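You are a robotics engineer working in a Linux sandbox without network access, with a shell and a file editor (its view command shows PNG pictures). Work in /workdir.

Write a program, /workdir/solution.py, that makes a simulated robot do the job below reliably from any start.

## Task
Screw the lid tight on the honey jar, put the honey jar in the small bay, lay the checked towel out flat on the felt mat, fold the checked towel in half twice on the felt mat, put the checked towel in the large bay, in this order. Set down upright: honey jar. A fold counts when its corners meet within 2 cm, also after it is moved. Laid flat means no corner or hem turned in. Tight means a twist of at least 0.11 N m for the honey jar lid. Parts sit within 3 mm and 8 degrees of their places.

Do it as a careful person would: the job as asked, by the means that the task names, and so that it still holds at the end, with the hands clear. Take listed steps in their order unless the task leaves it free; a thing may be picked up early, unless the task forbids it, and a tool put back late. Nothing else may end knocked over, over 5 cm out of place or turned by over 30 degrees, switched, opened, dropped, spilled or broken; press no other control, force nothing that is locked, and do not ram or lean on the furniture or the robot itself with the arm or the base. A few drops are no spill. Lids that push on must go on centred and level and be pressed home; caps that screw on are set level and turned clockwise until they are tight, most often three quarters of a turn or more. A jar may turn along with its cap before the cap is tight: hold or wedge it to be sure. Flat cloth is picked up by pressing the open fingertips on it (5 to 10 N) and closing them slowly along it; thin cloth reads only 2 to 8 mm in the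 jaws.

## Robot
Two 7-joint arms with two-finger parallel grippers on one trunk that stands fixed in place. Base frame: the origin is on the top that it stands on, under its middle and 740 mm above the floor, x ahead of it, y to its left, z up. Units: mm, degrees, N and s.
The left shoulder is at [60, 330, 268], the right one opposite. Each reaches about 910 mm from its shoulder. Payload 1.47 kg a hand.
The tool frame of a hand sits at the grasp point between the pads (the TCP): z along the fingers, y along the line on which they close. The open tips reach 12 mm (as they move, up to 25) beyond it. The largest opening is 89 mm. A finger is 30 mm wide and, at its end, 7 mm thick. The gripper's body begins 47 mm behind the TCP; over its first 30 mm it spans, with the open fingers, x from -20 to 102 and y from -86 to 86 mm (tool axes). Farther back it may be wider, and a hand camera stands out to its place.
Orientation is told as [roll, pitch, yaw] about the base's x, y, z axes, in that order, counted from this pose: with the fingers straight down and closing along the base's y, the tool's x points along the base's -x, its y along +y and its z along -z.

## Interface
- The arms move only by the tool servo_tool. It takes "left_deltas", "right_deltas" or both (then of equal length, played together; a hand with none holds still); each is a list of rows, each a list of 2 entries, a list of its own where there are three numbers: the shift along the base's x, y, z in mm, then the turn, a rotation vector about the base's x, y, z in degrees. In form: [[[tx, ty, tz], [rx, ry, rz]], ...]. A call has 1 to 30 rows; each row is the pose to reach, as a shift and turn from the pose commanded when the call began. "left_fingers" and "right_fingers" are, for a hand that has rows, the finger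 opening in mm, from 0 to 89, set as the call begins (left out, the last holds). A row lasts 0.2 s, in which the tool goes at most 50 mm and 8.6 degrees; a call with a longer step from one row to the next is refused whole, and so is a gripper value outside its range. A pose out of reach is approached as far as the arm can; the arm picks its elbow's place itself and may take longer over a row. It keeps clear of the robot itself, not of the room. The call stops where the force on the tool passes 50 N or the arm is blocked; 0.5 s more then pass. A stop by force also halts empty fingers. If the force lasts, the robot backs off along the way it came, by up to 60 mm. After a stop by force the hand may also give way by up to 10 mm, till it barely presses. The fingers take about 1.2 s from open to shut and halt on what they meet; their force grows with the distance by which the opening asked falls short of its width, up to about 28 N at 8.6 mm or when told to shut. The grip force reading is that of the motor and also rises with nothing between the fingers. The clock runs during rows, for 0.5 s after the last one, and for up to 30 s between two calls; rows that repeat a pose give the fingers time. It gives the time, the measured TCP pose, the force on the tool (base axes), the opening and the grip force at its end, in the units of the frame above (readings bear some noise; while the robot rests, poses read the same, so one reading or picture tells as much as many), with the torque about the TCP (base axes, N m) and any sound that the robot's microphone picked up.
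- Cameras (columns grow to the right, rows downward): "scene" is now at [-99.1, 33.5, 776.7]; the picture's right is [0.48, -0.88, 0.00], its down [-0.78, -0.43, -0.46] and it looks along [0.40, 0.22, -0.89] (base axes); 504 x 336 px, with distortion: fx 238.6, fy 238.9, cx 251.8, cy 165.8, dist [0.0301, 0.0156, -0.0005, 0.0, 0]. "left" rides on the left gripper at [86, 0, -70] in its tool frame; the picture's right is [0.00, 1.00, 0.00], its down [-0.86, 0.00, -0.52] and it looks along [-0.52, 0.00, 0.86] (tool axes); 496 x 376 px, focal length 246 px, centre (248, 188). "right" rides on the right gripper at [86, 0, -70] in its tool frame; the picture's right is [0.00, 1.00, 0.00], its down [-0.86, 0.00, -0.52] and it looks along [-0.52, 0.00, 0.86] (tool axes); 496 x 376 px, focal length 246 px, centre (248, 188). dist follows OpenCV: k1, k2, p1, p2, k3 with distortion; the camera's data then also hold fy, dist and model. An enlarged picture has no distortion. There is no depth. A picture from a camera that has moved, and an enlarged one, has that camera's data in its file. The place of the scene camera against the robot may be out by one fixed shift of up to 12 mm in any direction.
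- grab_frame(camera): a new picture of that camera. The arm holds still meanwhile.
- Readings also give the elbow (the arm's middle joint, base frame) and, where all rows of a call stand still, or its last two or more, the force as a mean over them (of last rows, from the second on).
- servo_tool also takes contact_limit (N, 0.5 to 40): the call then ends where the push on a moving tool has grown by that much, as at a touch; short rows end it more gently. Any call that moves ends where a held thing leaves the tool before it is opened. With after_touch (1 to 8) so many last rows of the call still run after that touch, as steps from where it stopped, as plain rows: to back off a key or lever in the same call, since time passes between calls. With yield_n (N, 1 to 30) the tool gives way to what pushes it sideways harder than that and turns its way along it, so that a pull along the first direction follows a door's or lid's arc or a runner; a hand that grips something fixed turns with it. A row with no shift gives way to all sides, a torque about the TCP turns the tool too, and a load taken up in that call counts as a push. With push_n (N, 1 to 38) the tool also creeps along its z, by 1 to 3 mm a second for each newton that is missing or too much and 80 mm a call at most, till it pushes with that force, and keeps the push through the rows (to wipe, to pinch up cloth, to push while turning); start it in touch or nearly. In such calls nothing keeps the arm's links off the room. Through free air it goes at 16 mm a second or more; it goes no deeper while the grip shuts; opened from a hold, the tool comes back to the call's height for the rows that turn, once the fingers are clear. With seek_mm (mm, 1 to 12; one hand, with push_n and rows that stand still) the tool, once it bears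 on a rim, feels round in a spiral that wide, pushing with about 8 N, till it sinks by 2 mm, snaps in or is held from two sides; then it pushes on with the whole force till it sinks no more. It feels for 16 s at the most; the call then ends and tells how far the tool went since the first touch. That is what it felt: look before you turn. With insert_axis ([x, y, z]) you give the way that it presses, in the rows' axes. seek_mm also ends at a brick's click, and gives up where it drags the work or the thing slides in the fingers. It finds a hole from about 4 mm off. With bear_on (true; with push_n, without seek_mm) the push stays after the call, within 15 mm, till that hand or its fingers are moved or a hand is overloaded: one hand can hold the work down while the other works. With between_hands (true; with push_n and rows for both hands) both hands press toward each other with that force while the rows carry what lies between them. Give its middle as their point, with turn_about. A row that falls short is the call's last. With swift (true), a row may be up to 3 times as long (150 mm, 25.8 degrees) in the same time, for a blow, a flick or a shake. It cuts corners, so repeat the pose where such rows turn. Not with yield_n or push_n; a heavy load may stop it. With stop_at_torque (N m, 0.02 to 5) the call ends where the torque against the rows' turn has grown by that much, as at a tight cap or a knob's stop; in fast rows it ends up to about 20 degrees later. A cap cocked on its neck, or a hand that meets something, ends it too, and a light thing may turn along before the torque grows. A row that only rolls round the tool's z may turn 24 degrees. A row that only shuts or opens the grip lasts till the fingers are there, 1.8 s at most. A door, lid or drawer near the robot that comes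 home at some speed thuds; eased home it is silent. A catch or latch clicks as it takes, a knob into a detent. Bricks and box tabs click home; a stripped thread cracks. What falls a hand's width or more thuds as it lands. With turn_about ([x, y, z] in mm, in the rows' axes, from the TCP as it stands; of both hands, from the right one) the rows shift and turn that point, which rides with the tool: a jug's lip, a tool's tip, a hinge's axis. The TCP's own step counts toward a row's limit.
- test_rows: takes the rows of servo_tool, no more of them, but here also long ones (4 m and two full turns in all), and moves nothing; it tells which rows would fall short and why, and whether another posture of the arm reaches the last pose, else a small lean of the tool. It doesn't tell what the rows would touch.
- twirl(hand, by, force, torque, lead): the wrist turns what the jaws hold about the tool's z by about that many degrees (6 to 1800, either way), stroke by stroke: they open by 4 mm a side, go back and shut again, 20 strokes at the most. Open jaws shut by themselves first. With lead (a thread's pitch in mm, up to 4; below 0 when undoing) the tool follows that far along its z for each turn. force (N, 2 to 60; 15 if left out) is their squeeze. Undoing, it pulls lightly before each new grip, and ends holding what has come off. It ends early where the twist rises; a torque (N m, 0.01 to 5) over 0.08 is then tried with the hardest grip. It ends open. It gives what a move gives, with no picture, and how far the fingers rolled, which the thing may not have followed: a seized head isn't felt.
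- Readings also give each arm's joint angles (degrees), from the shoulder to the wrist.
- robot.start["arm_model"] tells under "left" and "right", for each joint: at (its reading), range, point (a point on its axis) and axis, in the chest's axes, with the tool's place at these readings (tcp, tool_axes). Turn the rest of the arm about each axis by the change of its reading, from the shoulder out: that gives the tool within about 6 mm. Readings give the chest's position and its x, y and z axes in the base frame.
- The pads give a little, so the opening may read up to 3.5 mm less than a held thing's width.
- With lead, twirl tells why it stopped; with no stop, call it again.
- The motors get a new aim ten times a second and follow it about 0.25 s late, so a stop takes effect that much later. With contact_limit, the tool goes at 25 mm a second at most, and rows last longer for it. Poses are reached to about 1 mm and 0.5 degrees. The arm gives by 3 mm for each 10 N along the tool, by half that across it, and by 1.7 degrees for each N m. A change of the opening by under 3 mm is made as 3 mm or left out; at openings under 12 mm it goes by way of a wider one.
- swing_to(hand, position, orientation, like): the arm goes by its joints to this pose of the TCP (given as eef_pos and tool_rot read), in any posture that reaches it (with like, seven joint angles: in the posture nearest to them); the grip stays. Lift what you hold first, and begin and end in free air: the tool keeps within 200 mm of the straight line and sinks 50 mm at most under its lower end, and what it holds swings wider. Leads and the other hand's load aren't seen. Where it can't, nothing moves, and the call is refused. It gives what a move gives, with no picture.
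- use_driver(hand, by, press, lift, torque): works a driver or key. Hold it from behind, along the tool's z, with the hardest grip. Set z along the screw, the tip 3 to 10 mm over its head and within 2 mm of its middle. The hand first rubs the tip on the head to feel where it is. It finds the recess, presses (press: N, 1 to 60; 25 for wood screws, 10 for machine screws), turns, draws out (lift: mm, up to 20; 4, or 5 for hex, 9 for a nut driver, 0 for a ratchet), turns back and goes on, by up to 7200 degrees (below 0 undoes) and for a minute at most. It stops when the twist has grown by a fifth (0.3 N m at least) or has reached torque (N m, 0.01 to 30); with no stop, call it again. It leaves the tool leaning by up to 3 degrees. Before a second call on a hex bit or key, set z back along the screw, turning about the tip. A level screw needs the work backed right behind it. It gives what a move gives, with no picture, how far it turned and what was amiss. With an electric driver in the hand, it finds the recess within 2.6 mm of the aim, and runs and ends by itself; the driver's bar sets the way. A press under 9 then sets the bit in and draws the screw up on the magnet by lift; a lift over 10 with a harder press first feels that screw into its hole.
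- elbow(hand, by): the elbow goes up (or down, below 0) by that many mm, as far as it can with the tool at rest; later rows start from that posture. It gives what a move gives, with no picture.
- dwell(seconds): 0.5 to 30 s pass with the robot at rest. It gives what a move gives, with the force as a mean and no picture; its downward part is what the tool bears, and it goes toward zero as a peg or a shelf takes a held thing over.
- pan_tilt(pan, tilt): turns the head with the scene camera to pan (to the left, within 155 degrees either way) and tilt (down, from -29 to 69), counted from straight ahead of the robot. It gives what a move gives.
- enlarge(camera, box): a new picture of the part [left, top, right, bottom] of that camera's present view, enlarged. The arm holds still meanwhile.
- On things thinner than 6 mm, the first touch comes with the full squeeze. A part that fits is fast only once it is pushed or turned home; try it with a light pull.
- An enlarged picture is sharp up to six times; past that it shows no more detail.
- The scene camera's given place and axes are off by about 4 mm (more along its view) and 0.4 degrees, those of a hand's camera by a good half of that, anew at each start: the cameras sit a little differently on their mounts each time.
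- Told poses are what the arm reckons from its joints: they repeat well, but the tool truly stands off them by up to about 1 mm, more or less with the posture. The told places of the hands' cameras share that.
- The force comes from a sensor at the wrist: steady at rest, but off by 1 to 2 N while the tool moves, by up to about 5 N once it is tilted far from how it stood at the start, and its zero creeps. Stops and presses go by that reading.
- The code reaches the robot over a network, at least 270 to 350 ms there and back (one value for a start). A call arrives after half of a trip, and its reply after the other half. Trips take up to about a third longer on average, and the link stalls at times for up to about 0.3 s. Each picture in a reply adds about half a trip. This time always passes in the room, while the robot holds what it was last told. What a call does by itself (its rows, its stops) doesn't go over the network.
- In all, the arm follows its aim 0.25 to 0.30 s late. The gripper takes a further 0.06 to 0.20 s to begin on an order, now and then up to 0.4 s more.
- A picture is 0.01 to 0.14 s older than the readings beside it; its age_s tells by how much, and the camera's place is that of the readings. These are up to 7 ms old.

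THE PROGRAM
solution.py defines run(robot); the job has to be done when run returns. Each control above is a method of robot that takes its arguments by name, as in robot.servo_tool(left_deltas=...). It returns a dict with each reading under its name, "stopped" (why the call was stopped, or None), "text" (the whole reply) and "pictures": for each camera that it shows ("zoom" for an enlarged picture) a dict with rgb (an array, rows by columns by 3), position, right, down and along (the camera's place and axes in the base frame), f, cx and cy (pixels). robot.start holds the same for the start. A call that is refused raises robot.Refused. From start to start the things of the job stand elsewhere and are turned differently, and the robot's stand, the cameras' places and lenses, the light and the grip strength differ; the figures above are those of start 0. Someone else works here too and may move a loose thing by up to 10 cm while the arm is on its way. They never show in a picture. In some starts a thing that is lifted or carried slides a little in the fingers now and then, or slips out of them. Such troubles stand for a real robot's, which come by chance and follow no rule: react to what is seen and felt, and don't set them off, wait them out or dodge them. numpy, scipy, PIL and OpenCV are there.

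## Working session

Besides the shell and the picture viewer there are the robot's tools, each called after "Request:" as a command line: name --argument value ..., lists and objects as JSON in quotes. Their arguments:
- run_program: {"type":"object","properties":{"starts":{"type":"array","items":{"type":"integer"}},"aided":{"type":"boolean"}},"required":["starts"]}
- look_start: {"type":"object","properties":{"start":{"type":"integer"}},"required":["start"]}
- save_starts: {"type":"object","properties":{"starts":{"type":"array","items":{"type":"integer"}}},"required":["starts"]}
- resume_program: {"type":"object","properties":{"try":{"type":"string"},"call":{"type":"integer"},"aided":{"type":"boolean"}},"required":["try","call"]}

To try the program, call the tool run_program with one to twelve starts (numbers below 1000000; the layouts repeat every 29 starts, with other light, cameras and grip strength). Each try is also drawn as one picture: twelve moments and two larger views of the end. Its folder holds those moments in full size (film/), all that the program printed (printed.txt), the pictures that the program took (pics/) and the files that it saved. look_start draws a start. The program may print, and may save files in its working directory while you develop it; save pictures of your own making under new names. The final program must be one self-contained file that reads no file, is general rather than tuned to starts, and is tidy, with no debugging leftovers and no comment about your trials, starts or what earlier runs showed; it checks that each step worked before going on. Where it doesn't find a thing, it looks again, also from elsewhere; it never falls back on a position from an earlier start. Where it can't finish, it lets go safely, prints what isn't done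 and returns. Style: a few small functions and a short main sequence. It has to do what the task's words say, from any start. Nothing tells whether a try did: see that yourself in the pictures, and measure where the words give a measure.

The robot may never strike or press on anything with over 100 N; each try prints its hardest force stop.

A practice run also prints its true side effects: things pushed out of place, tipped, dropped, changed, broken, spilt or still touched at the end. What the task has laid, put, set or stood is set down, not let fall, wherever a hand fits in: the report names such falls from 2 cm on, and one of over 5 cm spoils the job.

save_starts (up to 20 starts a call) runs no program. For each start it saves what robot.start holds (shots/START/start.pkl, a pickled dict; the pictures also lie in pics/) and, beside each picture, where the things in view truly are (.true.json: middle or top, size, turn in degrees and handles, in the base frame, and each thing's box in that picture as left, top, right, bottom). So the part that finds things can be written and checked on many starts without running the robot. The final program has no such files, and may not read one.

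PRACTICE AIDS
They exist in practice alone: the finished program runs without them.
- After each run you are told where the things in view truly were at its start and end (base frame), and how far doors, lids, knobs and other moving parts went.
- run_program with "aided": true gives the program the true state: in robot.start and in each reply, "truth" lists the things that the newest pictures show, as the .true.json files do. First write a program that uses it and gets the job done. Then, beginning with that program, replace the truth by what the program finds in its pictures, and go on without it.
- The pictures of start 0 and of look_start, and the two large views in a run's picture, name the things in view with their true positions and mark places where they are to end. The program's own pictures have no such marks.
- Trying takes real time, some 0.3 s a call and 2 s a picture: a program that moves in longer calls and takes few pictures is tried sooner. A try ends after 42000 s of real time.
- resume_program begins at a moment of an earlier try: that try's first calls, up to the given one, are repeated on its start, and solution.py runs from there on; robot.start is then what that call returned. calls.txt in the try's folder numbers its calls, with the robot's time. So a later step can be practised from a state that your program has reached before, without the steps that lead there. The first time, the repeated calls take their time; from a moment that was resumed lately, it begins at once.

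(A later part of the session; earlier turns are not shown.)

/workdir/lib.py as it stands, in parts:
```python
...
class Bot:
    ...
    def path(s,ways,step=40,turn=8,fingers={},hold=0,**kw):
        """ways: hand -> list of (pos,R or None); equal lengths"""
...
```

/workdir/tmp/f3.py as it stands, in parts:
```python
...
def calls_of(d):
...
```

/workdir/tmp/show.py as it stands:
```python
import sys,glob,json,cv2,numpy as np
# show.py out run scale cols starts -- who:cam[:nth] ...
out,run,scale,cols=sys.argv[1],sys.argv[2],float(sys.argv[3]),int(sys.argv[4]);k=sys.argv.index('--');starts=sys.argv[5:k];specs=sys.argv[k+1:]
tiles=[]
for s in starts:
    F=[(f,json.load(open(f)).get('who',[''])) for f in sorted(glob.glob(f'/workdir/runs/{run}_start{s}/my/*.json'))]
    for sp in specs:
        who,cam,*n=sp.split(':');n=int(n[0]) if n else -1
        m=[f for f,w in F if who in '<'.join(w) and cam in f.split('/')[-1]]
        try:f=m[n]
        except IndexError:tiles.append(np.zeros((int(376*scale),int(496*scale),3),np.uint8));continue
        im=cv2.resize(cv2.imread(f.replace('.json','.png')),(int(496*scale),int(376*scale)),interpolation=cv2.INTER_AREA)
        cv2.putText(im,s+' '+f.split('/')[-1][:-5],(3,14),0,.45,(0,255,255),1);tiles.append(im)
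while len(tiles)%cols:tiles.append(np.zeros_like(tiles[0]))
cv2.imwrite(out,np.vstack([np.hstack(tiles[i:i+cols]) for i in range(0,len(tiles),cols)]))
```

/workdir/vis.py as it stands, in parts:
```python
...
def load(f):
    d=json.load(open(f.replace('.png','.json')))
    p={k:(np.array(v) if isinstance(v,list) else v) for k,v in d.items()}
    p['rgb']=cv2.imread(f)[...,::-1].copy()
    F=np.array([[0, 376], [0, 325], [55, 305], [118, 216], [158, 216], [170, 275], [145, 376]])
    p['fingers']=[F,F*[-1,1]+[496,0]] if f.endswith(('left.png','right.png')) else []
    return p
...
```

```bash
cd /workdir && cat > tmp/f7.py <<'E'
import sys,glob,numpy as np,itertools;sys.path.insert(0,'/workdir/tmp')
from f3 import calls_of
run=sys.argv[1]
for s in sys.argv[2:]:
    calls=calls_of(f'/workdir/runs/{run}_start{s}')
    i=[k for k,c in enumerate(calls) if any(n.startswith('corners') for n in c['notes'])][0]
    C0=calls[i]['C'];order=sorted(range(4),key=lambda k:(-(C0[k,1]>C0[:,1].mean()).astype(int),-C0[k,2]));last=None
    print('==',s,[l for l in open(f'/workdir/runs/{run}_start{s}/log.txt') if 'VARIANT' in l][0][12:].strip())
    for c in calls[i:]:
        X=c['C'][order]
        if 'clamp_packet' in c['h'] or 'see_side' in c['h']:break
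        if last is None or np.abs(X-last).max()>4:print(c['h'].split()[0],c['h'].split()[4][:9],str(X.tolist()).replace(' ',''),c['top'],str(c['w']).replace(' ','').replace("'",''));last=X
E
python3 tmp/f7.py 069 2 20 31 33 38 44 4 49 39; python3 tmp/f7.py 065 30 32 36 39 43 46 47 49 51
```

```text
== 2 {'slack': 60, 'short': 55, 'high': 60, 'lag': 45, 'spare': 4, 'openings': [36, 46, 56], 'raise': 52}
#121 clamp_cor [[551,305,9],[546,303,7],[386,-118,7],[385,-121,4]] 14 {l:(2.4,[547,304,8])}
#126 nip<pinch [[550,306,9],[546,304,7],[386,-112,8],[384,-115,4]] 23 {r:(8.4,[418,344,32])}
#128 carry_end [[436,17,138],[434,18,135],[386,-112,8],[384,-115,4]] 138 {l:(2.4,[433,18,136]),r:(2.8,[309,60,142])}
#130 carry_end [[407,-45,87],[405,-44,85],[386,-112,8],[384,-115,4]] 87 {l:(2.4,[405,-44,85]),r:(2.8,[280,-4,88])}
#141 fold_acro [[383,-107,38],[382,-106,39],[386,-112,6],[384,-116,4]] 46 {l:(2.4,[381,-106,38])}
#144 slip_off< [[401,-64,21],[418,-41,20],[386,-113,6],[384,-116,4]] 35 {l:(13.6,[424,-123,38])}
== 20 {'slack': 60, 'short': 70, 'high': 35, 'lag': 30, 'spare': 8, 'openings': [36, 46, 56], 'raise': 52}
#102 clamp_cor [[600,297,7],[596,296,5],[437,-124,5],[434,-127,4]] 11 {l:(2.6,[600,302,9])}
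#109 carry_end [[480,2,117],[480,3,115],[437,-121,5],[434,-125,4]] 120 {l:(2.3,[481,2,122]),r:(4.0,[364,69,130])}
#111 carry_end [[449,-70,54],[450,-70,52],[437,-121,5],[434,-125,4]] 55 {l:(2.3,[451,-70,60]),r:(4.0,[337,1,63])}
#122 fold_acro [[436,-110,32],[437,-109,32],[438,-121,5],[434,-125,4]] 44 {l:(2.3,[435,-116,38])}
#125 slip_off< [[439,-107,32],[440,-104,34],[438,-121,5],[434,-125,4]] 40 {l:(13.5,[476,-132,38])}
== 31 {'slack': 60, 'short': 70, 'high': 60, 'lag': 60, 'spare': 8, 'openings': [36, 46, 56], 'raise': 52}
#125 clamp_cor [[548,303,8],[547,301,7],[387,-119,13],[384,-122,4]] 14 {l:(2.3,[548,304,8])}
#132 carry_end [[439,27,135],[439,27,134],[387,-116,13],[384,-119,4]] 136 {l:(2.3,[439,27,137]),r:(3.5,[313,70,143])}
#134 carry_end [[411,-37,83],[411,-36,82],[387,-116,13],[384,-119,4]] 84 {l:(2.3,[411,-36,85]),r:(3.5,[284,4,87])}
#145 fold_acro [[384,-106,36],[383,-106,36],[388,-117,7],[384,-119,4]] 48 {l:(2.3,[382,-109,38])}
#147 slip_off< [[383,-109,31],[379,-107,34],[388,-117,8],[384,-119,4]] 49 {l:(13.7,[382,-109,38])}
#148 slip_off< [[386,-104,37],[395,-91,45],[388,-117,8],[384,-119,4]] 49 {l:(13.7,[424,-124,37])}
== 33 {'slack': 60, 'short': 55, 'high': 20, 'lag': 30, 'spare': 4, 'openings': [36, 46, 56], 'raise': 52}
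#133 clamp_cor [[600,335,8],[597,335,7],[437,-88,5],[434,-89,4]] 15 {l:(2.4,[598,338,8])}
#138 nip<pinch [[600,336,8],[596,336,7],[436,-82,5],[432,-83,4]] 25 {r:(9.6,[466,374,33])}
#140 carry_end [[483,38,115],[480,40,113],[436,-82,5],[432,-83,4]] 115 {l:(2.4,[480,40,116]),r:(8.3,[358,96,123])}
#142 carry_end [[452,-29,43],[450,-28,41],[436,-82,5],[432,-83,4]] 43 {l:(2.4,[450,-27,44]),r:(8.3,[330,30,48])}
#153 fold_acro [[436,-74,36],[433,-74,37],[436,-82,5],[432,-83,4]] 41 {l:(2.4,[432,-75,38])}
#156 slip_off< [[432,-85,8],[430,-82,11],[436,-82,5],[432,-83,4]] 39 {l:(13.6,[475,-91,37])}
== 38 {'slack': 60, 'short': 45, 'high': 20, 'lag': 30, 'spare': 8, 'openings': [36, 46, 56], 'raise': 52}
#132 clamp_cor [[600,333,7],[599,335,7],[435,-91,6],[435,-87,4]] 11 {l:(2.3,[598,339,8])}
#137 nip<pinch [[599,335,7],[598,337,7],[433,-82,6],[434,-80,4]] 26 {r:(2.7,[468,374,34])}
#139 carry_end [[481,34,110],[480,36,113],[433,-82,6],[434,-80,4]] 118 {l:(2.3,[478,38,115]),r:(2.7,[357,88,123])}
#141 carry_end [[451,-30,42],[450,-28,44],[432,-83,6],[434,-80,4]] 46 {l:(2.3,[448,-27,46]),r:(2.7,[326,21,48])}
#152 fold_acro [[436,-70,33],[434,-72,37],[433,-83,6],[434,-80,4]] 56 {l:(2.3,[432,-72,37])}
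#154 slip_off< [[431,-74,30],[428,-74,39],[432,-83,6],[434,-80,4]] 50 {l:(13.7,[431,-72,37])}
#155 slip_off< [[430,-59,53],[435,-51,58],[433,-83,6],[434,-80,4]] 58 {l:(13.7,[473,-88,37])}
== 44 {'slack': 60, 'short': 85, 'high': 60, 'lag': 60, 'spare': 4, 'openings': [36, 46, 56], 'raise': 52}
#175 clamp_cor [[600,334,8],[597,334,7],[437,-88,5],[434,-90,4]] 10 {l:(2.4,[598,339,8])}
#182 carry_end [[490,60,133],[489,61,132],[437,-84,6],[434,-87,4]] 134 {l:(2.4,[489,62,136]),r:(3.2,[369,118,142])}
#184 carry_end [[465,-2,82],[464,-1,81],[437,-84,6],[434,-87,4]] 83 {l:(2.4,[464,0,85]),r:(3.2,[345,57,88])}
#195 fold_acro [[438,-75,34],[436,-76,36],[437,-84,6],[434,-87,4]] 45 {l:(2.4,[435,-77,38])}
#197 slip_off< [[438,-80,31],[431,-79,40],[437,-84,6],[434,-87,4]] 46 {l:(13.6,[435,-77,36])}
#198 slip_off< [[438,-84,24],[431,-80,40],[437,-84,6],[434,-87,4]] 46 {l:(13.6,[476,-93,38])}
== 4 {'slack': 60, 'short': 70, 'high': 20, 'lag': 45, 'spare': 4, 'openings': [36, 46, 56], 'raise': 52}
#176 clamp_cor [[600,336,8],[596,334,7],[437,-88,7],[433,-88,4]] 15 {l:(2.4,[598,340,9])}
#181 nip<pinch [[598,338,8],[595,336,7],[437,-82,7],[433,-83,4]] 22 {r:(4.8,[466,376,33])}
#183 carry_end [[484,47,113],[483,47,111],[437,-82,7],[433,-83,4]] 113 {l:(2.4,[484,49,116]),r:(3.6,[364,106,123])}
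#185 carry_end [[457,-15,44],[457,-14,43],[437,-82,7],[433,-83,4]] 45 {l:(2.4,[458,-13,48]),r:(4.1,[338,45,48])}
#196 fold_acro [[434,-72,33],[434,-72,35],[434,-84,6],[433,-83,4]] 47 {l:(2.4,[433,-75,37])}
== 49 {'slack': 60, 'short': 55, 'high': 35, 'lag': 30, 'spare': 8, 'openings': [36, 46, 56], 'raise': 52}
#169 clamp_cor [[599,301,7],[600,297,7],[435,-125,5],[436,-124,4]] 10 {l:(2.4,[598,305,9])}
#174 nip<pinch [[599,301,7],[599,298,7],[430,-112,6],[431,-113,4]] 21 {r:(5.1,[469,343,32])}
#176 carry_end [[482,4,121],[483,1,116],[430,-112,6],[431,-113,4]] 121 {l:(2.4,[480,5,123]),r:(4.9,[360,61,130])}
#178 carry_end [[449,-58,57],[450,-60,53],[430,-112,6],[431,-113,4]] 57 {l:(2.4,[447,-56,60]),r:(4.9,[329,2,64])}
#189 fold_acro [[434,-100,37],[437,-96,32],[430,-112,6],[431,-113,4]] 53 {l:(2.4,[431,-100,38])}
#191 slip_off< [[427,-104,36],[435,-101,29],[430,-112,6],[431,-113,4]] 52 {l:(13.5,[431,-100,38])}
#192 slip_off< [[425,-113,15],[435,-112,11],[430,-113,6],[431,-113,4]] 31 {l:(13.5,[472,-116,38])}
== 39 {'slack': 60, 'short': 70, 'high': 35, 'lag': 45, 'spare': 4, 'openings': [36, 46, 56], 'raise': 52}
#155 clamp_cor [[546,302,8],[548,295,7],[383,-125,8],[384,-123,6]] 16 {l:(2.9,[547,303,8])}
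#160 nip<pinch [[545,303,8],[547,296,7],[383,-120,8],[384,-120,7]] 25 {r:(2.6,[419,344,32])}
#162 carry_end [[431,15,123],[434,10,116],[383,-120,8],[384,-120,7]] 123 {l:(2.6,[432,15,123]),r:(2.6,[312,67,130])}
#164 carry_end [[404,-50,60],[406,-55,53],[383,-120,8],[384,-120,7]] 60 {l:(2.6,[405,-51,60]),r:(2.6,[285,3,64])}
#174 carry<put [[318,-39,65],[320,-40,56],[343,222,4],[346,238,4]] 66 {l:(2.6,[318,-39,65])}
#175 release<p [[324,-20,69],[332,-27,55],[343,222,4],[346,238,4]] 69 {l:(43.5,[319,-39,65])}
#176 rise<rele [[345,19,11],[347,-14,9],[343,222,4],[346,238,4]] 46 {l:(43.5,[318,-40,109])}
#186 press<pin [[343,18,19],[351,-22,11],[343,222,4],[346,238,4]] 46 {l:(44.2,[300,-65,31])}
#188 nip<pinch [[356,12,15],[333,-21,19],[343,222,4],[346,238,4]] 52 {l:(2.6,[300,-66,32])}
#189 rise<nip [[356,14,6],[328,-15,22],[343,222,4],[346,238,4]] 50 {l:(2.6,[299,-64,41])}
#190 carry<tak [[262,-116,297],[272,-120,550],[342,-149,205],[362,-172,96]] 582 {l:(2.6,[315,-140,588])}
== 30 {'jut': 20, 'apex': 226, 'arc': 135, 'dz': -6, 'turn': 90}
#113 clamp_cor [[489,364,2],[487,362,1],[545,-88,3],[543,-90,2]] 24 {}
#114 carry_end [[489,364,2],[487,362,1],[545,-59,73],[543,-61,72]] 93 {l:(2.5,[549,-44,76]),r:(2.8,[398,-67,103])}
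#116 fold_acro [[473,-35,99],[472,-33,95],[421,-54,476],[420,-55,474]] 501 {l:(2.5,[424,-41,484]),r:(2.8,[274,-45,488])}
#119 carry_end [[482,86,4],[473,53,5],[420,216,215],[419,215,214]] 241 {l:(2.5,[422,229,224]),r:(2.8,[275,226,228])}
#121 carry_end [[482,86,4],[473,53,5],[422,95,141],[420,93,139]] 167 {l:(2.5,[424,108,148]),r:(2.8,[275,105,154])}
#123 carry_end [[482,86,4],[473,53,7],[470,56,26],[468,55,24]] 53 {l:(2.5,[472,69,34]),r:(2.8,[323,66,38])}
#126 fold_acro [[482,86,4],[473,53,7],[468,53,16],[467,52,14]] 50 {l:(16.4,[471,69,34])}
#127 fold_acro [[482,86,4],[473,53,4],[469,52,9],[468,55,6]] 46 {l:(16.4,[531,90,114])}
== 32 {'jut': 17, 'apex': 260, 'arc': 135, 'dz': -6, 'turn': 90}
#141 clamp_cor [[535,356,16],[535,361,4],[591,-88,5],[590,-90,4]] 24 {}
#142 carry_end [[535,356,16],[535,361,4],[590,-58,75],[589,-60,74]] 94 {l:(2.0,[599,-45,79]),r:(2.6,[444,-68,104])}
#144 fold_acro [[483,-19,73],[481,-52,68],[471,-56,475],[471,-57,474]] 492 {l:(2.0,[478,-44,484]),r:(2.6,[325,-45,488])}
#147 carry_end [[485,10,4],[476,-1,5],[469,250,180],[469,249,178]] 197 {l:(2.0,[476,262,189]),r:(2.6,[325,260,194])}
#149 carry_end [[485,10,4],[476,-1,5],[471,95,140],[470,94,139]] 158 {l:(2.0,[478,107,150]),r:(2.6,[324,106,152])}
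#151 carry_end [[485,10,4],[476,-1,5],[482,-3,25],[482,-4,23]] 43 {l:(2.0,[489,9,34]),r:(2.6,[336,8,39])}
#154 fold_acro [[485,10,4],[476,-1,5],[478,-11,21],[477,-10,14]] 28 {l:(15.8,[488,8,33])}
#155 fold_acro [[485,10,4],[476,-1,5],[480,-12,9],[480,-11,4]] 26 {l:(15.8,[549,29,114])}
== 36 {'jut': 23, 'apex': 226, 'arc': 175, 'dz': -6, 'turn': 90}
#113 clamp_cor [[492,360,3],[491,361,1],[546,-89,5],[548,-91,3]] 23 {}
#114 carry_end [[492,360,3],[491,361,1],[547,-60,75],[548,-62,74]] 93 {l:(2.6,[550,-44,79]),r:(2.9,[401,-67,103])}
#116 fold_acro [[454,-47,95],[455,-50,92],[418,-56,475],[420,-58,473]] 499 {l:(2.6,[419,-43,483]),r:(2.9,[275,-46,488])}
#118 overview< [[453,-52,96],[454,-56,92],[418,-56,475],[420,-58,473]] 499 {}
#119 carry_end [[474,70,4],[459,45,6],[419,215,215],[421,214,214]] 240 {l:(2.6,[420,228,224]),r:(2.9,[274,227,227])}
#121 carry_end [[474,70,4],[459,45,6],[419,94,180],[421,92,179]] 205 {l:(2.6,[420,107,189]),r:(2.9,[274,104,195])}
#123 carry_end [[475,70,4],[460,44,6],[454,44,25],[456,43,24]] 54 {l:(2.6,[455,57,34]),r:(2.9,[309,55,38])}
#126 fold_acro [[475,70,4],[460,44,5],[452,39,23],[455,40,17]] 48 {l:(15.7,[455,58,34])}
#127 fold_acro [[475,70,4],[460,44,6],[453,38,9],[454,38,6]] 34 {l:(15.7,[515,78,114])}
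== 39 {'jut': 17, 'apex': 226, 'arc': 135, 'dz': 2, 'turn': -90}
#128 clamp_cor [[486,362,8],[486,362,2],[543,-87,3],[542,-90,2]] 23 {}
#129 carry_end [[486,362,8],[486,362,2],[542,-56,74],[541,-59,72]] 92 {l:(1.9,[549,-41,77]),r:(2.9,[393,-66,102])}
#131 fold_acro [[411,-32,68],[404,-34,64],[422,-56,475],[421,-58,473]] 492 {l:(1.9,[427,-43,484]),r:(2.9,[274,-45,497])}
#134 carry_end [[413,16,4],[403,1,5],[421,217,213],[420,215,211]] 231 {l:(1.9,[426,230,223]),r:(2.9,[273,226,236])}
#136 carry_end [[413,16,4],[403,1,5],[421,94,140],[420,92,138]] 157 {l:(1.9,[426,108,149]),r:(2.9,[273,104,160])}
#138 carry_end [[413,16,4],[403,1,5],[411,2,25],[410,0,23]] 42 {l:(1.9,[417,16,34]),r:(2.9,[263,12,47])}
#141 fold_acro [[413,16,4],[403,1,6],[403,-12,18],[405,-3,6]] 33 {l:(16.0,[417,16,34])}
== 43 {'jut': 20, 'apex': 226, 'arc': 175, 'dz': 2, 'turn': 90}
#130 clamp_cor [[541,357,7],[538,362,1],[593,-94,3],[591,-91,3]] 21 {}
#131 carry_end [[541,357,7],[538,362,1],[593,-64,72],[591,-61,72]] 91 {l:(2.3,[600,-43,77]),r:(2.9,[448,-67,101])}
#133 fold_acro [[493,-43,91],[472,-37,66],[471,-61,472],[468,-58,473]] 496 {l:(2.3,[475,-43,484]),r:(2.9,[325,-46,496])}
#135 overview< [[493,-44,91],[471,-42,66],[471,-61,472],[468,-58,473]] 496 {}
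#136 carry_end [[506,61,4],[464,-1,7],[471,211,211],[469,213,211]] 236 {l:(2.3,[475,229,223]),r:(2.9,[325,226,237])}
#138 carry_end [[506,61,4],[464,-1,7],[471,90,177],[469,92,178]] 203 {l:(2.3,[476,108,189]),r:(2.9,[326,106,201])}
#140 carry_end [[506,61,4],[464,-1,6],[438,-16,22],[435,-13,23]] 48 {l:(2.3,[442,2,35]),r:(2.9,[291,-1,45])}
#143 fold_acro [[506,61,4],[464,-1,6],[431,-25,13],[433,-15,15]] 43 {l:(16.4,[441,3,35])}
== 46 {'jut': 23, 'apex': 226, 'arc': 135, 'dz': 10, 'turn': 90}
#143 clamp_cor [[493,361,5],[492,361,1],[547,-89,5],[547,-89,4]] 23 {}
#144 carry_end [[493,361,5],[492,361,1],[547,-58,75],[547,-58,75]] 93 {l:(2.5,[550,-44,79]),r:(2.8,[401,-67,102])}
#146 fold_acro [[444,7,92],[445,-8,90],[420,-57,474],[420,-56,474]] 497 {l:(2.5,[421,-44,483]),r:(2.8,[276,-45,504])}
#147 overview< [[445,2,92],[446,-14,90],[420,-57,474],[420,-56,474]] 497 {}
#149 carry_end [[444,73,4],[445,57,6],[420,214,214],[421,215,214]] 237 {l:(2.5,[422,228,223]),r:(2.8,[275,226,244])}
#151 carry_end [[444,73,4],[445,58,6],[420,92,140],[421,93,140]] 164 {l:(2.5,[422,106,149]),r:(2.8,[276,104,169])}
#153 carry_end [[444,73,4],[445,58,6],[438,58,26],[438,59,26]] 52 {l:(2.5,[438,72,35]),r:(2.8,[292,70,54])}
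#156 fold_acro [[444,73,4],[445,58,5],[433,50,22],[433,52,21]] 44 {l:(15.5,[438,72,35])}
#157 fold_acro [[444,73,4],[445,58,6],[436,53,7],[437,54,6]] 36 {l:(15.5,[499,92,114])}
== 47 {'jut': 20, 'apex': 260, 'arc': 135, 'dz': 10, 'turn': -90}
#143 clamp_cor [[541,362,5],[538,359,3],[594,-89,5],[593,-93,3]] 23 {}
#144 carry_end [[541,362,4],[538,359,3],[593,-58,75],[592,-62,73]] 93 {l:(2.4,[599,-43,78]),r:(2.9,[446,-66,103])}
#146 fold_acro [[497,-7,94],[481,-10,90],[468,-56,476],[467,-59,473]] 500 {l:(2.4,[472,-43,484]),r:(2.9,[322,-45,504])}
#148 overview< [[497,-13,94],[481,-12,90],[468,-56,476],[467,-59,473]] 500 {}
#149 carry_end [[492,88,4],[463,55,4],[468,248,180],[468,246,177]] 204 {l:(2.4,[471,262,189]),r:(2.9,[321,260,210])}
#151 carry_end [[492,88,4],[463,55,4],[468,93,141],[468,91,138]] 166 {l:(2.4,[471,107,150]),r:(2.9,[321,106,170])}
#153 carry_end [[492,88,4],[463,55,4],[458,58,24],[458,55,22]] 50 {l:(2.4,[461,71,34]),r:(2.9,[312,69,54])}
== 49 {'jut': 17, 'apex': 226, 'arc': 175, 'dz': 10, 'turn': -90}
#111 clamp_cor [[538,360,5],[535,361,4],[592,-91,3],[590,-90,2]] 23 {}
#112 carry_end [[538,360,5],[535,361,4],[592,-60,72],[590,-59,72]] 92 {l:(2.4,[600,-44,77]),r:(2.7,[445,-67,102])}
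#114 fold_acro [[470,-34,83],[457,-39,72],[471,-58,474],[469,-57,474]] 495 {l:(2.4,[477,-44,484]),r:(2.7,[325,-45,505])}
#115 overview< [[465,-43,83],[454,-44,72],[471,-58,474],[469,-57,474]] 495 {}
#117 carry_end [[480,39,4],[451,7,4],[470,214,212],[468,215,213]] 234 {l:(2.4,[476,229,223]),r:(2.7,[325,226,244])}
#119 carry_end [[480,39,4],[451,7,4],[471,91,178],[469,93,178]] 199 {l:(2.4,[477,106,189]),r:(2.7,[324,105,209])}
#121 carry_end [[480,39,4],[451,7,4],[447,8,24],[445,9,24]] 59 {l:(2.4,[452,23,35]),r:(2.7,[300,21,54])}
#124 fold_acro [[480,38,4],[450,7,4],[443,6,14],[441,8,14]] 55 {l:(16.5,[452,23,35])}
#125 fold_acro [[480,38,4],[450,7,4],[437,0,5],[435,9,6]] 46 {l:(16.5,[512,43,114])}
#127 slip_off< [[480,38,4],[451,7,4],[434,-6,4],[431,4,4]] 44 {r:(21.6,[300,21,111])}
== 51 {'jut': 23, 'apex': 260, 'arc': 175, 'dz': 10, 'turn': -90}
#111 clamp_cor [[543,365,4],[541,363,1],[595,-87,4],[596,-90,3]] 22 {}
#112 carry_end [[543,365,4],[541,363,1],[594,-57,73],[595,-60,72]] 92 {l:(2.3,[597,-44,76]),r:(2.3,[450,-68,102])}
#114 fold_acro [[491,-6,94],[482,-8,89],[466,-38,478],[468,-40,475]] 501 {l:(2.3,[468,-26,485]),r:(2.3,[323,-30,504])}
#116 overview< [[490,-13,94],[481,-15,89],[466,-38,478],[468,-40,475]] 501 {}
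#117 carry_end [[498,91,4],[483,71,5],[466,267,182],[467,265,180]] 207 {l:(2.3,[467,278,189]),r:(2.3,[322,276,210])}
#119 carry_end [[498,90,4],[483,71,5],[466,112,182],[467,110,180]] 207 {l:(2.3,[467,124,189]),r:(2.3,[322,121,210])}
#121 carry_end [[498,90,4],[483,71,5],[476,75,27],[477,73,25]] 56 {l:(2.3,[477,86,34]),r:(2.3,[332,83,54])}
#124 fold_acro [[498,90,4],[483,71,4],[471,66,26],[473,66,22]] 50 {l:(16.5,[477,86,34])}
#125 fold_acro [[498,90,4],[483,71,5],[476,64,9],[476,64,5]] 50 {l:(16.5,[537,107,114])}
```

```bash
cd /workdir && python3 - <<'E'
import json,glob
t=json.load(open('runs/075_start63/my/239_left.json'))['truth']
for k,v in t.items():print(k,v)
E
grep -n "^#" runs/075_start63/log.txt | sed -n '170,176p;208,216p' | cut -c1-120; cat runs/073_start*/printed.txt | head -20; ls runs | tail -20 | tr '\n' ' '
```

```text
honey jar {'name': 'honey jar', 'centre': [476.0, 585.0, 37.0], 'size': [52.0, 51.0, 62.0], 'yaw': -34.0, 'tilt': 0, 'foot_top_z': [6.0, 68.0]}
honey jar lid {'name': 'honey jar lid', 'centre': [476.0, 585.0, 64.0], 'size': [49.0, 49.0, 12.0], 'yaw': 23.0, 'tilt': 0, 'foot_top_z': [58.0, 70.0]}
small bay {'name': 'small bay', 'top': [477.0, 585.0, 6.0], 'size': [232.0, 84.0], 'yaw': 90.0}
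checked towel {'name': 'checked towel', 'centre': [89.0, 590.0, 203.0], 'corners': [[72.0, 668.0, 96.0], [38.0, 549.0, 292.0], [119.0, 523.0, 89.0], [117.0, 645.0, 290.0]], 'top_z': 319.0, 'own_corners': [[58.0, 656.0, 111.0], [81.0, 655.0, 106.0], [72.0, 668.0, 96.0], [61.0, 656.0, 107.0]], 'lies_open': 0.07}
felt mat {'name': 'felt mat', 'top': [315.0, 160.0, 3.0], 'size': [550.0, 410.0], 'yaw': 90.0}
large bay {'name': 'large bay', 'top': [280.0, 585.0, 6.0], 'size': [232.0, 298.0], 'yaw': 90.0}
gift tray {'name': 'gift tray', 'centre': [325.0, 585.0, 20.0], 'size': [244.0, 400.0, 40.0], 'yaw': -90.0, 'tilt': 0, 'foot_top_z': [0.0, 40.0]}
candle {'name': 'candle', 'centre': [-105.0, -340.0, 50.0], 'size': [50.0, 50.0, 100.0], 'yaw': 70.0, 'tilt': 0, 'foot_top_z': [0.0, 100.0]}
446:#170 t=345.6 r=1376 servo_tool nip<pinch push_n=7 right_fingers=0
449:#171 t=346.7 r=1384 servo_tool rise<nip 
452:#172 t=348.9 r=1402 servo_tool carry<carry_edge 
456:#173 t=350.2 r=1413 servo_tool hang_between<fold_lengthwise contact_limit=2.5
461:#174 t=353.1 r=1433 servo_tool carry<carry_edge 
465:#175 t=356.0 r=1461 servo_tool carry<carry_edge 
469:#176 t=358.1 r=1484 servo_tool release<fold_lengthwise left_fingers=24 right_fingers=24
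549:#208 t=426.9 r=1996 grab_frame look<search camera=left
550:#209 t=429.4 r=1998 swing_to travel<look 
552:#210 t=429.4 r=1999 grab_frame look<closeup camera=left
553:#211 t=429.4 r=2000 enlarge closeup<fold_across camera=left box=[203, 89, 327, 183]
555:#212 t=433.2 r=2003 swing_to travel<look 
557:#213 t=433.2 r=2004 grab_frame look<search camera=left
558:#214 t=436.3 r=2006 swing_to travel<look 
560:#215 t=436.3 r=2007 grab_frame look<see_side camera=left
562:#216 t=439.4 r=2009 servo_tool clamp_packet<fold_and_stow left_fingers=70
04:03:22
VARIANT {'slack': 45, 'pics': 1}
hems 2.8
crease [450.5  15.1] 436.52821286170035
packet on the mat [401.7  91. ] [198.8 248.2] 0.8866497393461078
04:13:18
071_start65 071_start67 071_start74 071_start78 071_start80 072_start59 073_start63 074_start0 075_start58 075_start59 075_start60 075_start62 075_start63 075_start65 075_start67 075_start78 075_start80 075_start81 075_start82 075_start83 
```

```bash
cd /workdir && python3 tmp/show.py tmp/m.png 075 0.62 5 63 65 80 -- closeup:left:0 see_side:left:-1 clamp_packet:left:0 clamp_packet:left:1 fold_across:right:-1
```

```text
(no output)
```

View /workdir/tmp/m.png

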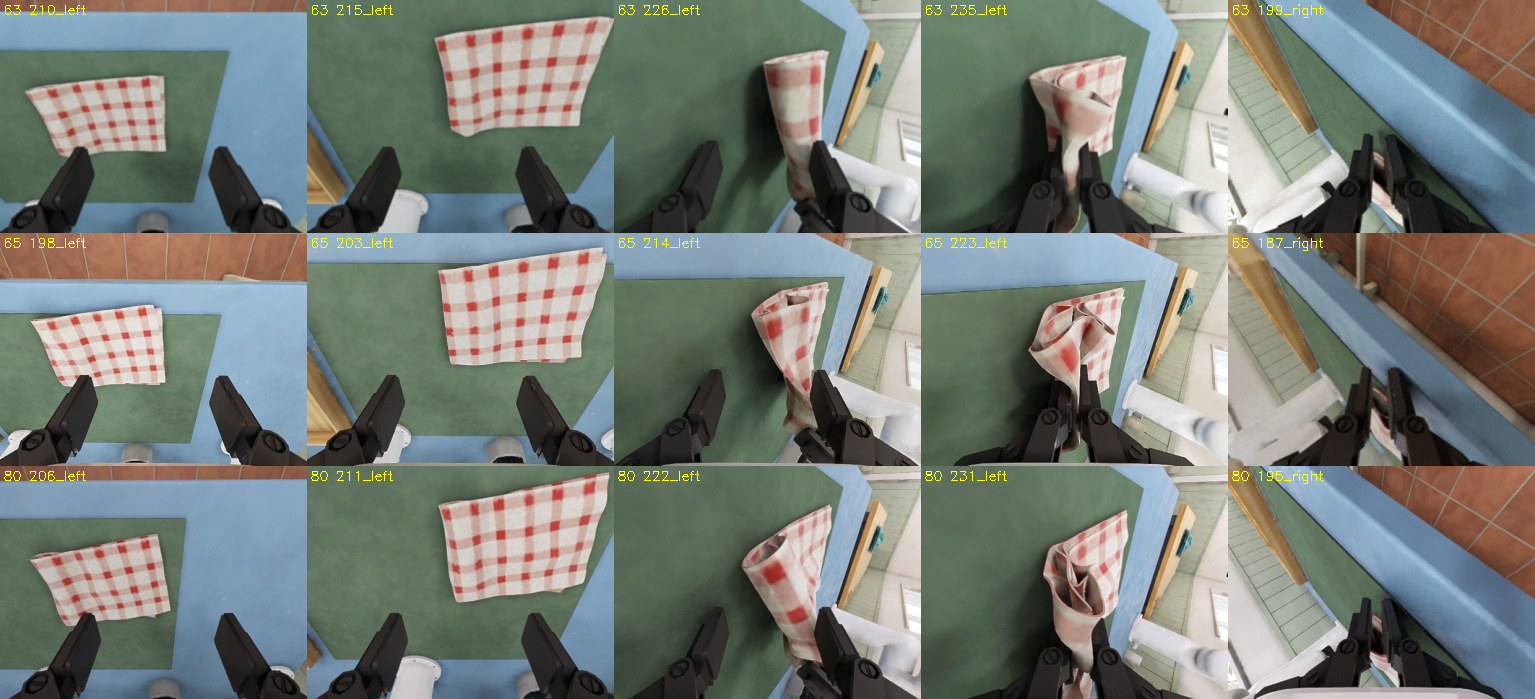

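```bash
cd /workdir && wc -l src/*.py && cat src/g_fold.py src/h_main.py
```

```text
  237 src/a_motion.py
  258 src/b_vision.py
   67 src/c_moves.py
  198 src/d_jar.py
  175 src/e_cloth.py
  193 src/f_towel.py
  192 src/g_fold.py
   57 src/h_main.py
 1377 total
# ---------------------------------------------------------------- folding and stowing the towel

PACKET_SIZE = np.divide(TOWEL_SIZE, 2)
STRIP_DEPTH, STRIP_MIDDLE, JUT = 147, 15, 23
INNER_CORNER = np.array([-FINGER_HALF_WIDTH, 0, FINGER_REACH])
CLAMP_OPENING, CLAMP_ASIDE = 70, 15


def see_side(rig, hand, table, near, outward, height, yaw, level=MAT_TOP):
    """The middle of the towel's side that faces outward, the way it truly faces, and the outline."""
    outline = find_towel(look(rig, hand, near, height, yaw), table, near, 1.3 * height + 40, level)
    if outline is None:
        raise Trouble("the towel was not where it had been")
    ends = [outline[np.argmax(outline @ (0.6 * outward + way * across(outward)))] for way in (1, -1)]
    middle, outward = sum(ends) / 2, across(unit(ends[1] - ends[0]))
    close = outline[(np.abs((outline - middle) @ across(outward)) < 25) & ((outline - middle) @ outward > -45)]
    if not len(close):
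        raise Trouble("the towel's side is not straight")
    print("side", ends)
    return middle + outward * np.median((close - middle) @ outward), outward, outline


def check_packet(outline, place):
    if outline is None:
        raise Trouble(f"the folded towel is not seen {place}")
    box = Box(outline)
    print("packet", place, box.centre, box.size, area(outline) / box.size.prod())
    if not box.measures(np.add(PACKET_SIZE, 11), VARIANT.get("slack", 45)) or ("bay" in place and (
            box.size.min() > 172 or box.size.max() > 240 or area(outline) < 0.9 * box.size.prod())):
        raise Trouble(f"the towel is not folded evenly {place}")
    return box


def fold_lengthwise(rig, table, corners):
    """Lift the towel by the middles of its short sides, so that the halves hang together, and lay it down again.

    Its hems then jut over the table's edge. Tell where the middle of the crease lies.
    """
    near = [table.brink, STRIP_MIDDLE]
    table.brink = find_brink(look(rig, "left", np.subtract(near, [100, 0]), CLEAR_HEIGHT, 180), near)
    print("brink", table.brink)
    for hand in HANDS:
        middle, yaw = (corners[1, SIDE[hand]] + corners[-1, SIDE[hand]]) / 2, 180 + 90 * SIDE[hand]
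        middle, outward, _ = see_side(rig, hand, table, middle, SIDE[hand] * LEFTWARD, 160, yaw)
        if not pinch(rig, hand, pinching(hand, middle - PAD_INSET * outward, across(outward), yaw)):
            raise Trouble("the towel's side could not be pinched")
    span = hang_between(rig, [*between_tips(rig)[:2], 180], span_of(rig) + 8) - 3
    crease = table.brink + VARIANT.get("jut", JUT) - STRIP_DEPTH
    carry_edge(rig, [[table.brink + 20, STRIP_MIDDLE, z] for z in (180, 50)], span)
    carry_edge(rig, [[crease + 70, STRIP_MIDDLE, 30], [crease, STRIP_MIDDLE, MAT_TOP + 5]], span, step=25)
    middle = between_tips(rig)[:2]
    release(rig, HANDS, 24)
    return middle


def edgewise(point, roll=0):
    """The pose of the right hand that points to the left and a little inward, with its fingers' inner corner here."""
    inward = VARIANT.get("psi", 28)
    pose = swivel(np.array([0, 0, 0, *(75 * direction(inward)), 180 + inward]), 0, 0, [roll, 0, 0])
    return placed(pose) + np.append(point - tool_axes(pose) @ INNER_CORNER, [0, 0, 0])


def clamp_hems(rig, table, y):
    """Take the jutting hems flat between the right pads."""
    above = reach("right", [table.brink - 30, y - 30, 170], 200)
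    rig.go("right", placed(rig.pose("right"), z=CLEAR_HEIGHT), above, fingers=60)
    rig.go("right", edgewise([table.brink + 28, y - 15, 80]), edgewise([table.brink + 28, y - 15, 0]))
    rig.go("right", edgewise([table.brink + 3, y, 0]), contact_limit=3, may_stop=True)
    rig.picture("right")
    rig.grip(["right"], 0)
    rig.pinched["right"] = INNER_CORNER
    print("hems", rig.width("right"))
    if rig.width("right") < 1.3:
        raise Trouble("the towel's hems could not be gripped")


def pinch_crease(rig, table, middle):
    """Pinch the middle of the crease with the left hand, and draw the cloth between the hands taut."""
    outline = find_towel(look(rig, "left", middle - [10, 0], 170, 180), table, middle, 130, MAT_TOP + 2)
    crease = [] if outline is None else outline[np.abs(outline[:, 1] - middle[1]) < 25, 0]
    print("crease", middle, min(crease, default=0))
    if abs(min(crease, default=0) - middle[0]) > 30:
        raise Trouble("the first fold does not lie as it was laid")
    spots = [[min(crease) + VARIANT.get("over", 8) + more, middle[1]] for more in (0, 4, 8)]
    if not any(pinch(rig, "left", pinching("left", spot, LEFTWARD, 180), VARIANT.get("wide", 56)) for spot in spots):
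        raise Trouble("the towel's crease could not be pinched")
    rig.go("left", rig.pose("left") - [VARIANT.get("taut", 12), 0, 0, 0, 0, 0], contact_limit=1.5, may_stop=True)


def fold_across(rig, table, middle):
    """Lift the strip by its middle and lay it down doubled on the mat, with the new crease to the left."""
    bias, lag, hang, last = (VARIANT.get(*item) for item in (("bias", -7), ("lag", 10), ("hang", 25), ("last", -30)))
    clamp_hems(rig, table, middle[1] + bias)
    pinch_crease(rig, table, middle)
    depth = table.brink + 3 - tips(rig, "left")[0]

    def carry_fold(*stages, **options):
        ways = {"right": [edgewise([x, y, z], roll) for x, y, z, roll, _ in stages], "left": []}
        for x, y, z, _, slope in stages:
            point = [x - depth, y - bias * np.sin(np.radians(slope)) - lag * direction(slope)[0], max(z - lag * direction(slope)[1], 18)]
            pose = holding("left", point, 180, TIP_MIDDLE, LEFTWARD)
            ways["left"].append(swivel(pose, point, point, [VARIANT.get("slant", 15) * min(slope / 20 - 1, 0), 0, 0]))
        rig.move(ways, **options)
        check_pinches(rig)

    start, x, end = table.brink + 3, min(table.mat.centre[0] + 185, 450), min(table.mat.centre[1] + 35, 220)
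    carry_fold((start, middle[1] + bias, 60, 0, 90), (start - 10, middle[1], 245, hang, 90), step=25, turn=6)
    hook = VARIANT.get("hook", 0)
    end -= hook
    carry_fold((x, end - 290, 240, hang, 90), step=30, rest=5)
    rolls = np.interp([0.25, 0.7], [0, 1], [hang, last])
    carry_fold((x, end - 195, 145, rolls[0], 60), (x, end - 90, 52, rolls[1], 20), (x, end, VARIANT.get("low", 15), last, 0), step=18, turn=6)
    rig.picture("right")
    if hook:
        rig.grip(["right"], 12, rows=3)
        rig.move({hand: [rig.pose(hand) + [0, hook, 0, 0, 0, 0]] for hand in HANDS}, step=10, may_stop=True)
        rig.picture("right")
    slip_off(rig, "right", 14, [45, 0, 0], 15)
    rig.picture("right")
    slip_off(rig, "left", shift=[8, 15, 70])
    rig.go("right", rig.pose("right") + [0, -40, 90, 0, 0, 0], reach("right", [420, -200, 200], 200))
    return check_packet(see_towel(rig, table), "on the mat")


def pinch_from_near(rig, low, opening=PINCH_OPENING):
    """Pinch with the right hand, which comes in from the robot's side, past the left one."""
    if np.linalg.norm(low[:3] - rig.pose("right")[:3]) > 100:
        travel(rig, "right", low + [-60, -120, 120, 0, 0, 0])
        rig.go("right", low + [-25, 0, 75, 0, 0, 0], fingers=opening)
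    return pinch(rig, "right", low, opening)


def scooping(xy, outward, z):
    """The slanted pose, open toward the cloth, in which the lower finger ends at this place and height."""
    pose = np.array([0, 0, 0, *(52 * across(outward)), 90 + heading(outward)])
    axes = tool_axes(pose)
    finger = [0, np.sign(axes[:2, 1] @ outward) * (CLAMP_OPENING / 2 + 7), FINGER_REACH - 7]
    return pose + np.append([*xy, z] - axes @ finger, [0, 0, 0])


def pinch_crease_end(rig, corner, outward):
    """Pinch the packet's corner where all its layers join."""
    inward = across(outward) * -1
    for opening in (36, 46, 56):
        low = leaning(corner + 9 * inward - (opening / 2 - 8) * outward, -inward, 22, 360 + heading(inward))
        if pinch_from_near(rig, low, opening):
            return
    raise Trouble("the folded towel's corner could not be pinched")


def clamp_packet(rig, table, packet):
    """Take all four layers flat between the left pads, while the right hand raises the crease by one end."""
    crease, outward, outline = see_side(rig, "left", table, packet.centre + 90 * LEFTWARD, LEFTWARD, 170, 180, 9)
    spot = crease - CLAMP_ASIDE * across(outward)
    rig.go("left", scooping(spot + 70 * outward, outward, 90), fingers=CLAMP_OPENING)
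    pinch_crease_end(rig, tip_of(outline, 0.8 * outward + across(outward))[0], outward)
    pinched = rig.pose("right")
    rig.go("right", pinched + [*(-VARIANT.get("raise", 50) / 4 * outward), VARIANT.get("raise", 50), 0, 0, 0], step=20)
    check_pinches(rig)
    rig.go("left", scooping(spot + 30 * outward, outward, MAT_TOP + 10))
    rig.picture("left")
    rig.go("left", *(scooping(spot - inset * outward, outward, MAT_TOP + 3) for inset in (-15, VARIANT.get("depth", 32))), step=12)
    rig.go("right", placed(pinched, z=pinched[2] + 5), step=15)
    slip_off(rig, "right")
    rig.go("right", rig.pose("right") + [-30, -150, 50, 0, 0, 0])
    park(rig, "right")
    rig.grip(["left"], 0)
    rig.picture("left")
    rig.pinched["left"] = TIP_MIDDLE
    print("clamp", rig.width("left"))
    if rig.width("left") < 2:
        raise Trouble("the folded towel could not be gripped")
    start = tips(rig, "left")[:2]
    carry(rig, {"left": [[*(start - inset * outward), z] for inset, z in ((10, 90), (60, 190), (80, 290))]}, step=30)


def lay_in_bay(rig, tray):
    """Lay the hanging towel in the large bay, drawing it over the near wall, which keeps its layers together."""
    wall, turn = -TRAY_SIZE[0] / 2, VARIANT.get("turn", 90)
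    path = [[*tray.at(wall + ahead, CLAMP_ASIDE * turn / 90), z]
            for ahead, z in ((-30, 275), (-30, 220), (10, 208), (70, 168), (170, 72), (215, VARIANT.get("drop", 34)))]
    yaw = 180 + turn + heading(tray.axes[0])
    rig.swing("left", holding("left", path[0], yaw, TIP_MIDDLE))
    rig.call("dwell", seconds=1.5)
    rig.picture("left")
    rig.go("left", *(holding("left", point, yaw, TIP_MIDDLE) for point in path[1:]), step=20)
    check_pinches(rig)
    rig.picture("left")
    slip_off(rig, "left", 24, [*(45 * tray.axes[0]), 30 - VARIANT.get("drop", 34)], 10)
    rig.picture("left")
    rig.go("left", rig.pose("left") + [*(8 * tray.axes[0]), 70, 0, 0, 0], step=20)
    check_packet(see_bay(rig, tray), "in the large bay")
# ---------------------------------------------------------------- the job

LAST_TRY_BY = 1500


def put_jar_back(rig, hand):
    withdraw(rig, hand)
    start, here = rig.taken[hand], rig.pose(hand)
    rig.go(hand, placed(here, z=165), placed(start, [400, (here[1] + start[1]) / 2], 165), placed(start, z=165))
    set_down(rig, hand, "jar", start)


def let_go(rig):
    """Put down whatever the hands hold, and raise them."""
    with suppress(Trouble):
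        for hand in [hand for hand in rig.taken if holds_jar(rig, hand)]:
            put_jar_back(rig, hand)
        put_towel_back(rig)
    rig.pinched.clear()
    for hand in HANDS:
        with suppress(Trouble):
            open_up(rig, hand)


def keep_trying(rig, tries, step, *args):
    """Do a step; after trouble let go and begin it anew."""
    for left in reversed(range(tries)):
        try:
            return step(rig, *args)
        except Trouble as trouble:
            print(f"{step.__name__}: {trouble}")
            let_go(rig)
            if not left or rig.state["time"] > LAST_TRY_BY:
                raise


def fold_and_stow(rig, table):
    middle = fold_lengthwise(rig, table, spread(rig, table))
    packet = fold_across(rig, table, middle)
    table.tray = locate_tray(rig, table.tray.centre)
    clamp_packet(rig, table, packet)
    lay_in_bay(rig, table.tray)


def run(robot):
    rig = Rig(robot)
    to_do = ["screwing the lid tight", "putting the jar in the small bay", "folding the towel and putting it in the large bay"]
    try:
        table = keep_trying(rig, 2, survey)
        jar = keep_trying(rig, 5, close_jar, table)
        to_do.pop(0)
        keep_trying(rig, 3, stow_jar, table, jar)
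        to_do.pop(0)
        keep_trying(rig, 5, fold_and_stow, table)
        print("The job is done.")
    except Trouble:
        print("Not done:", "; ".join(to_do))
```

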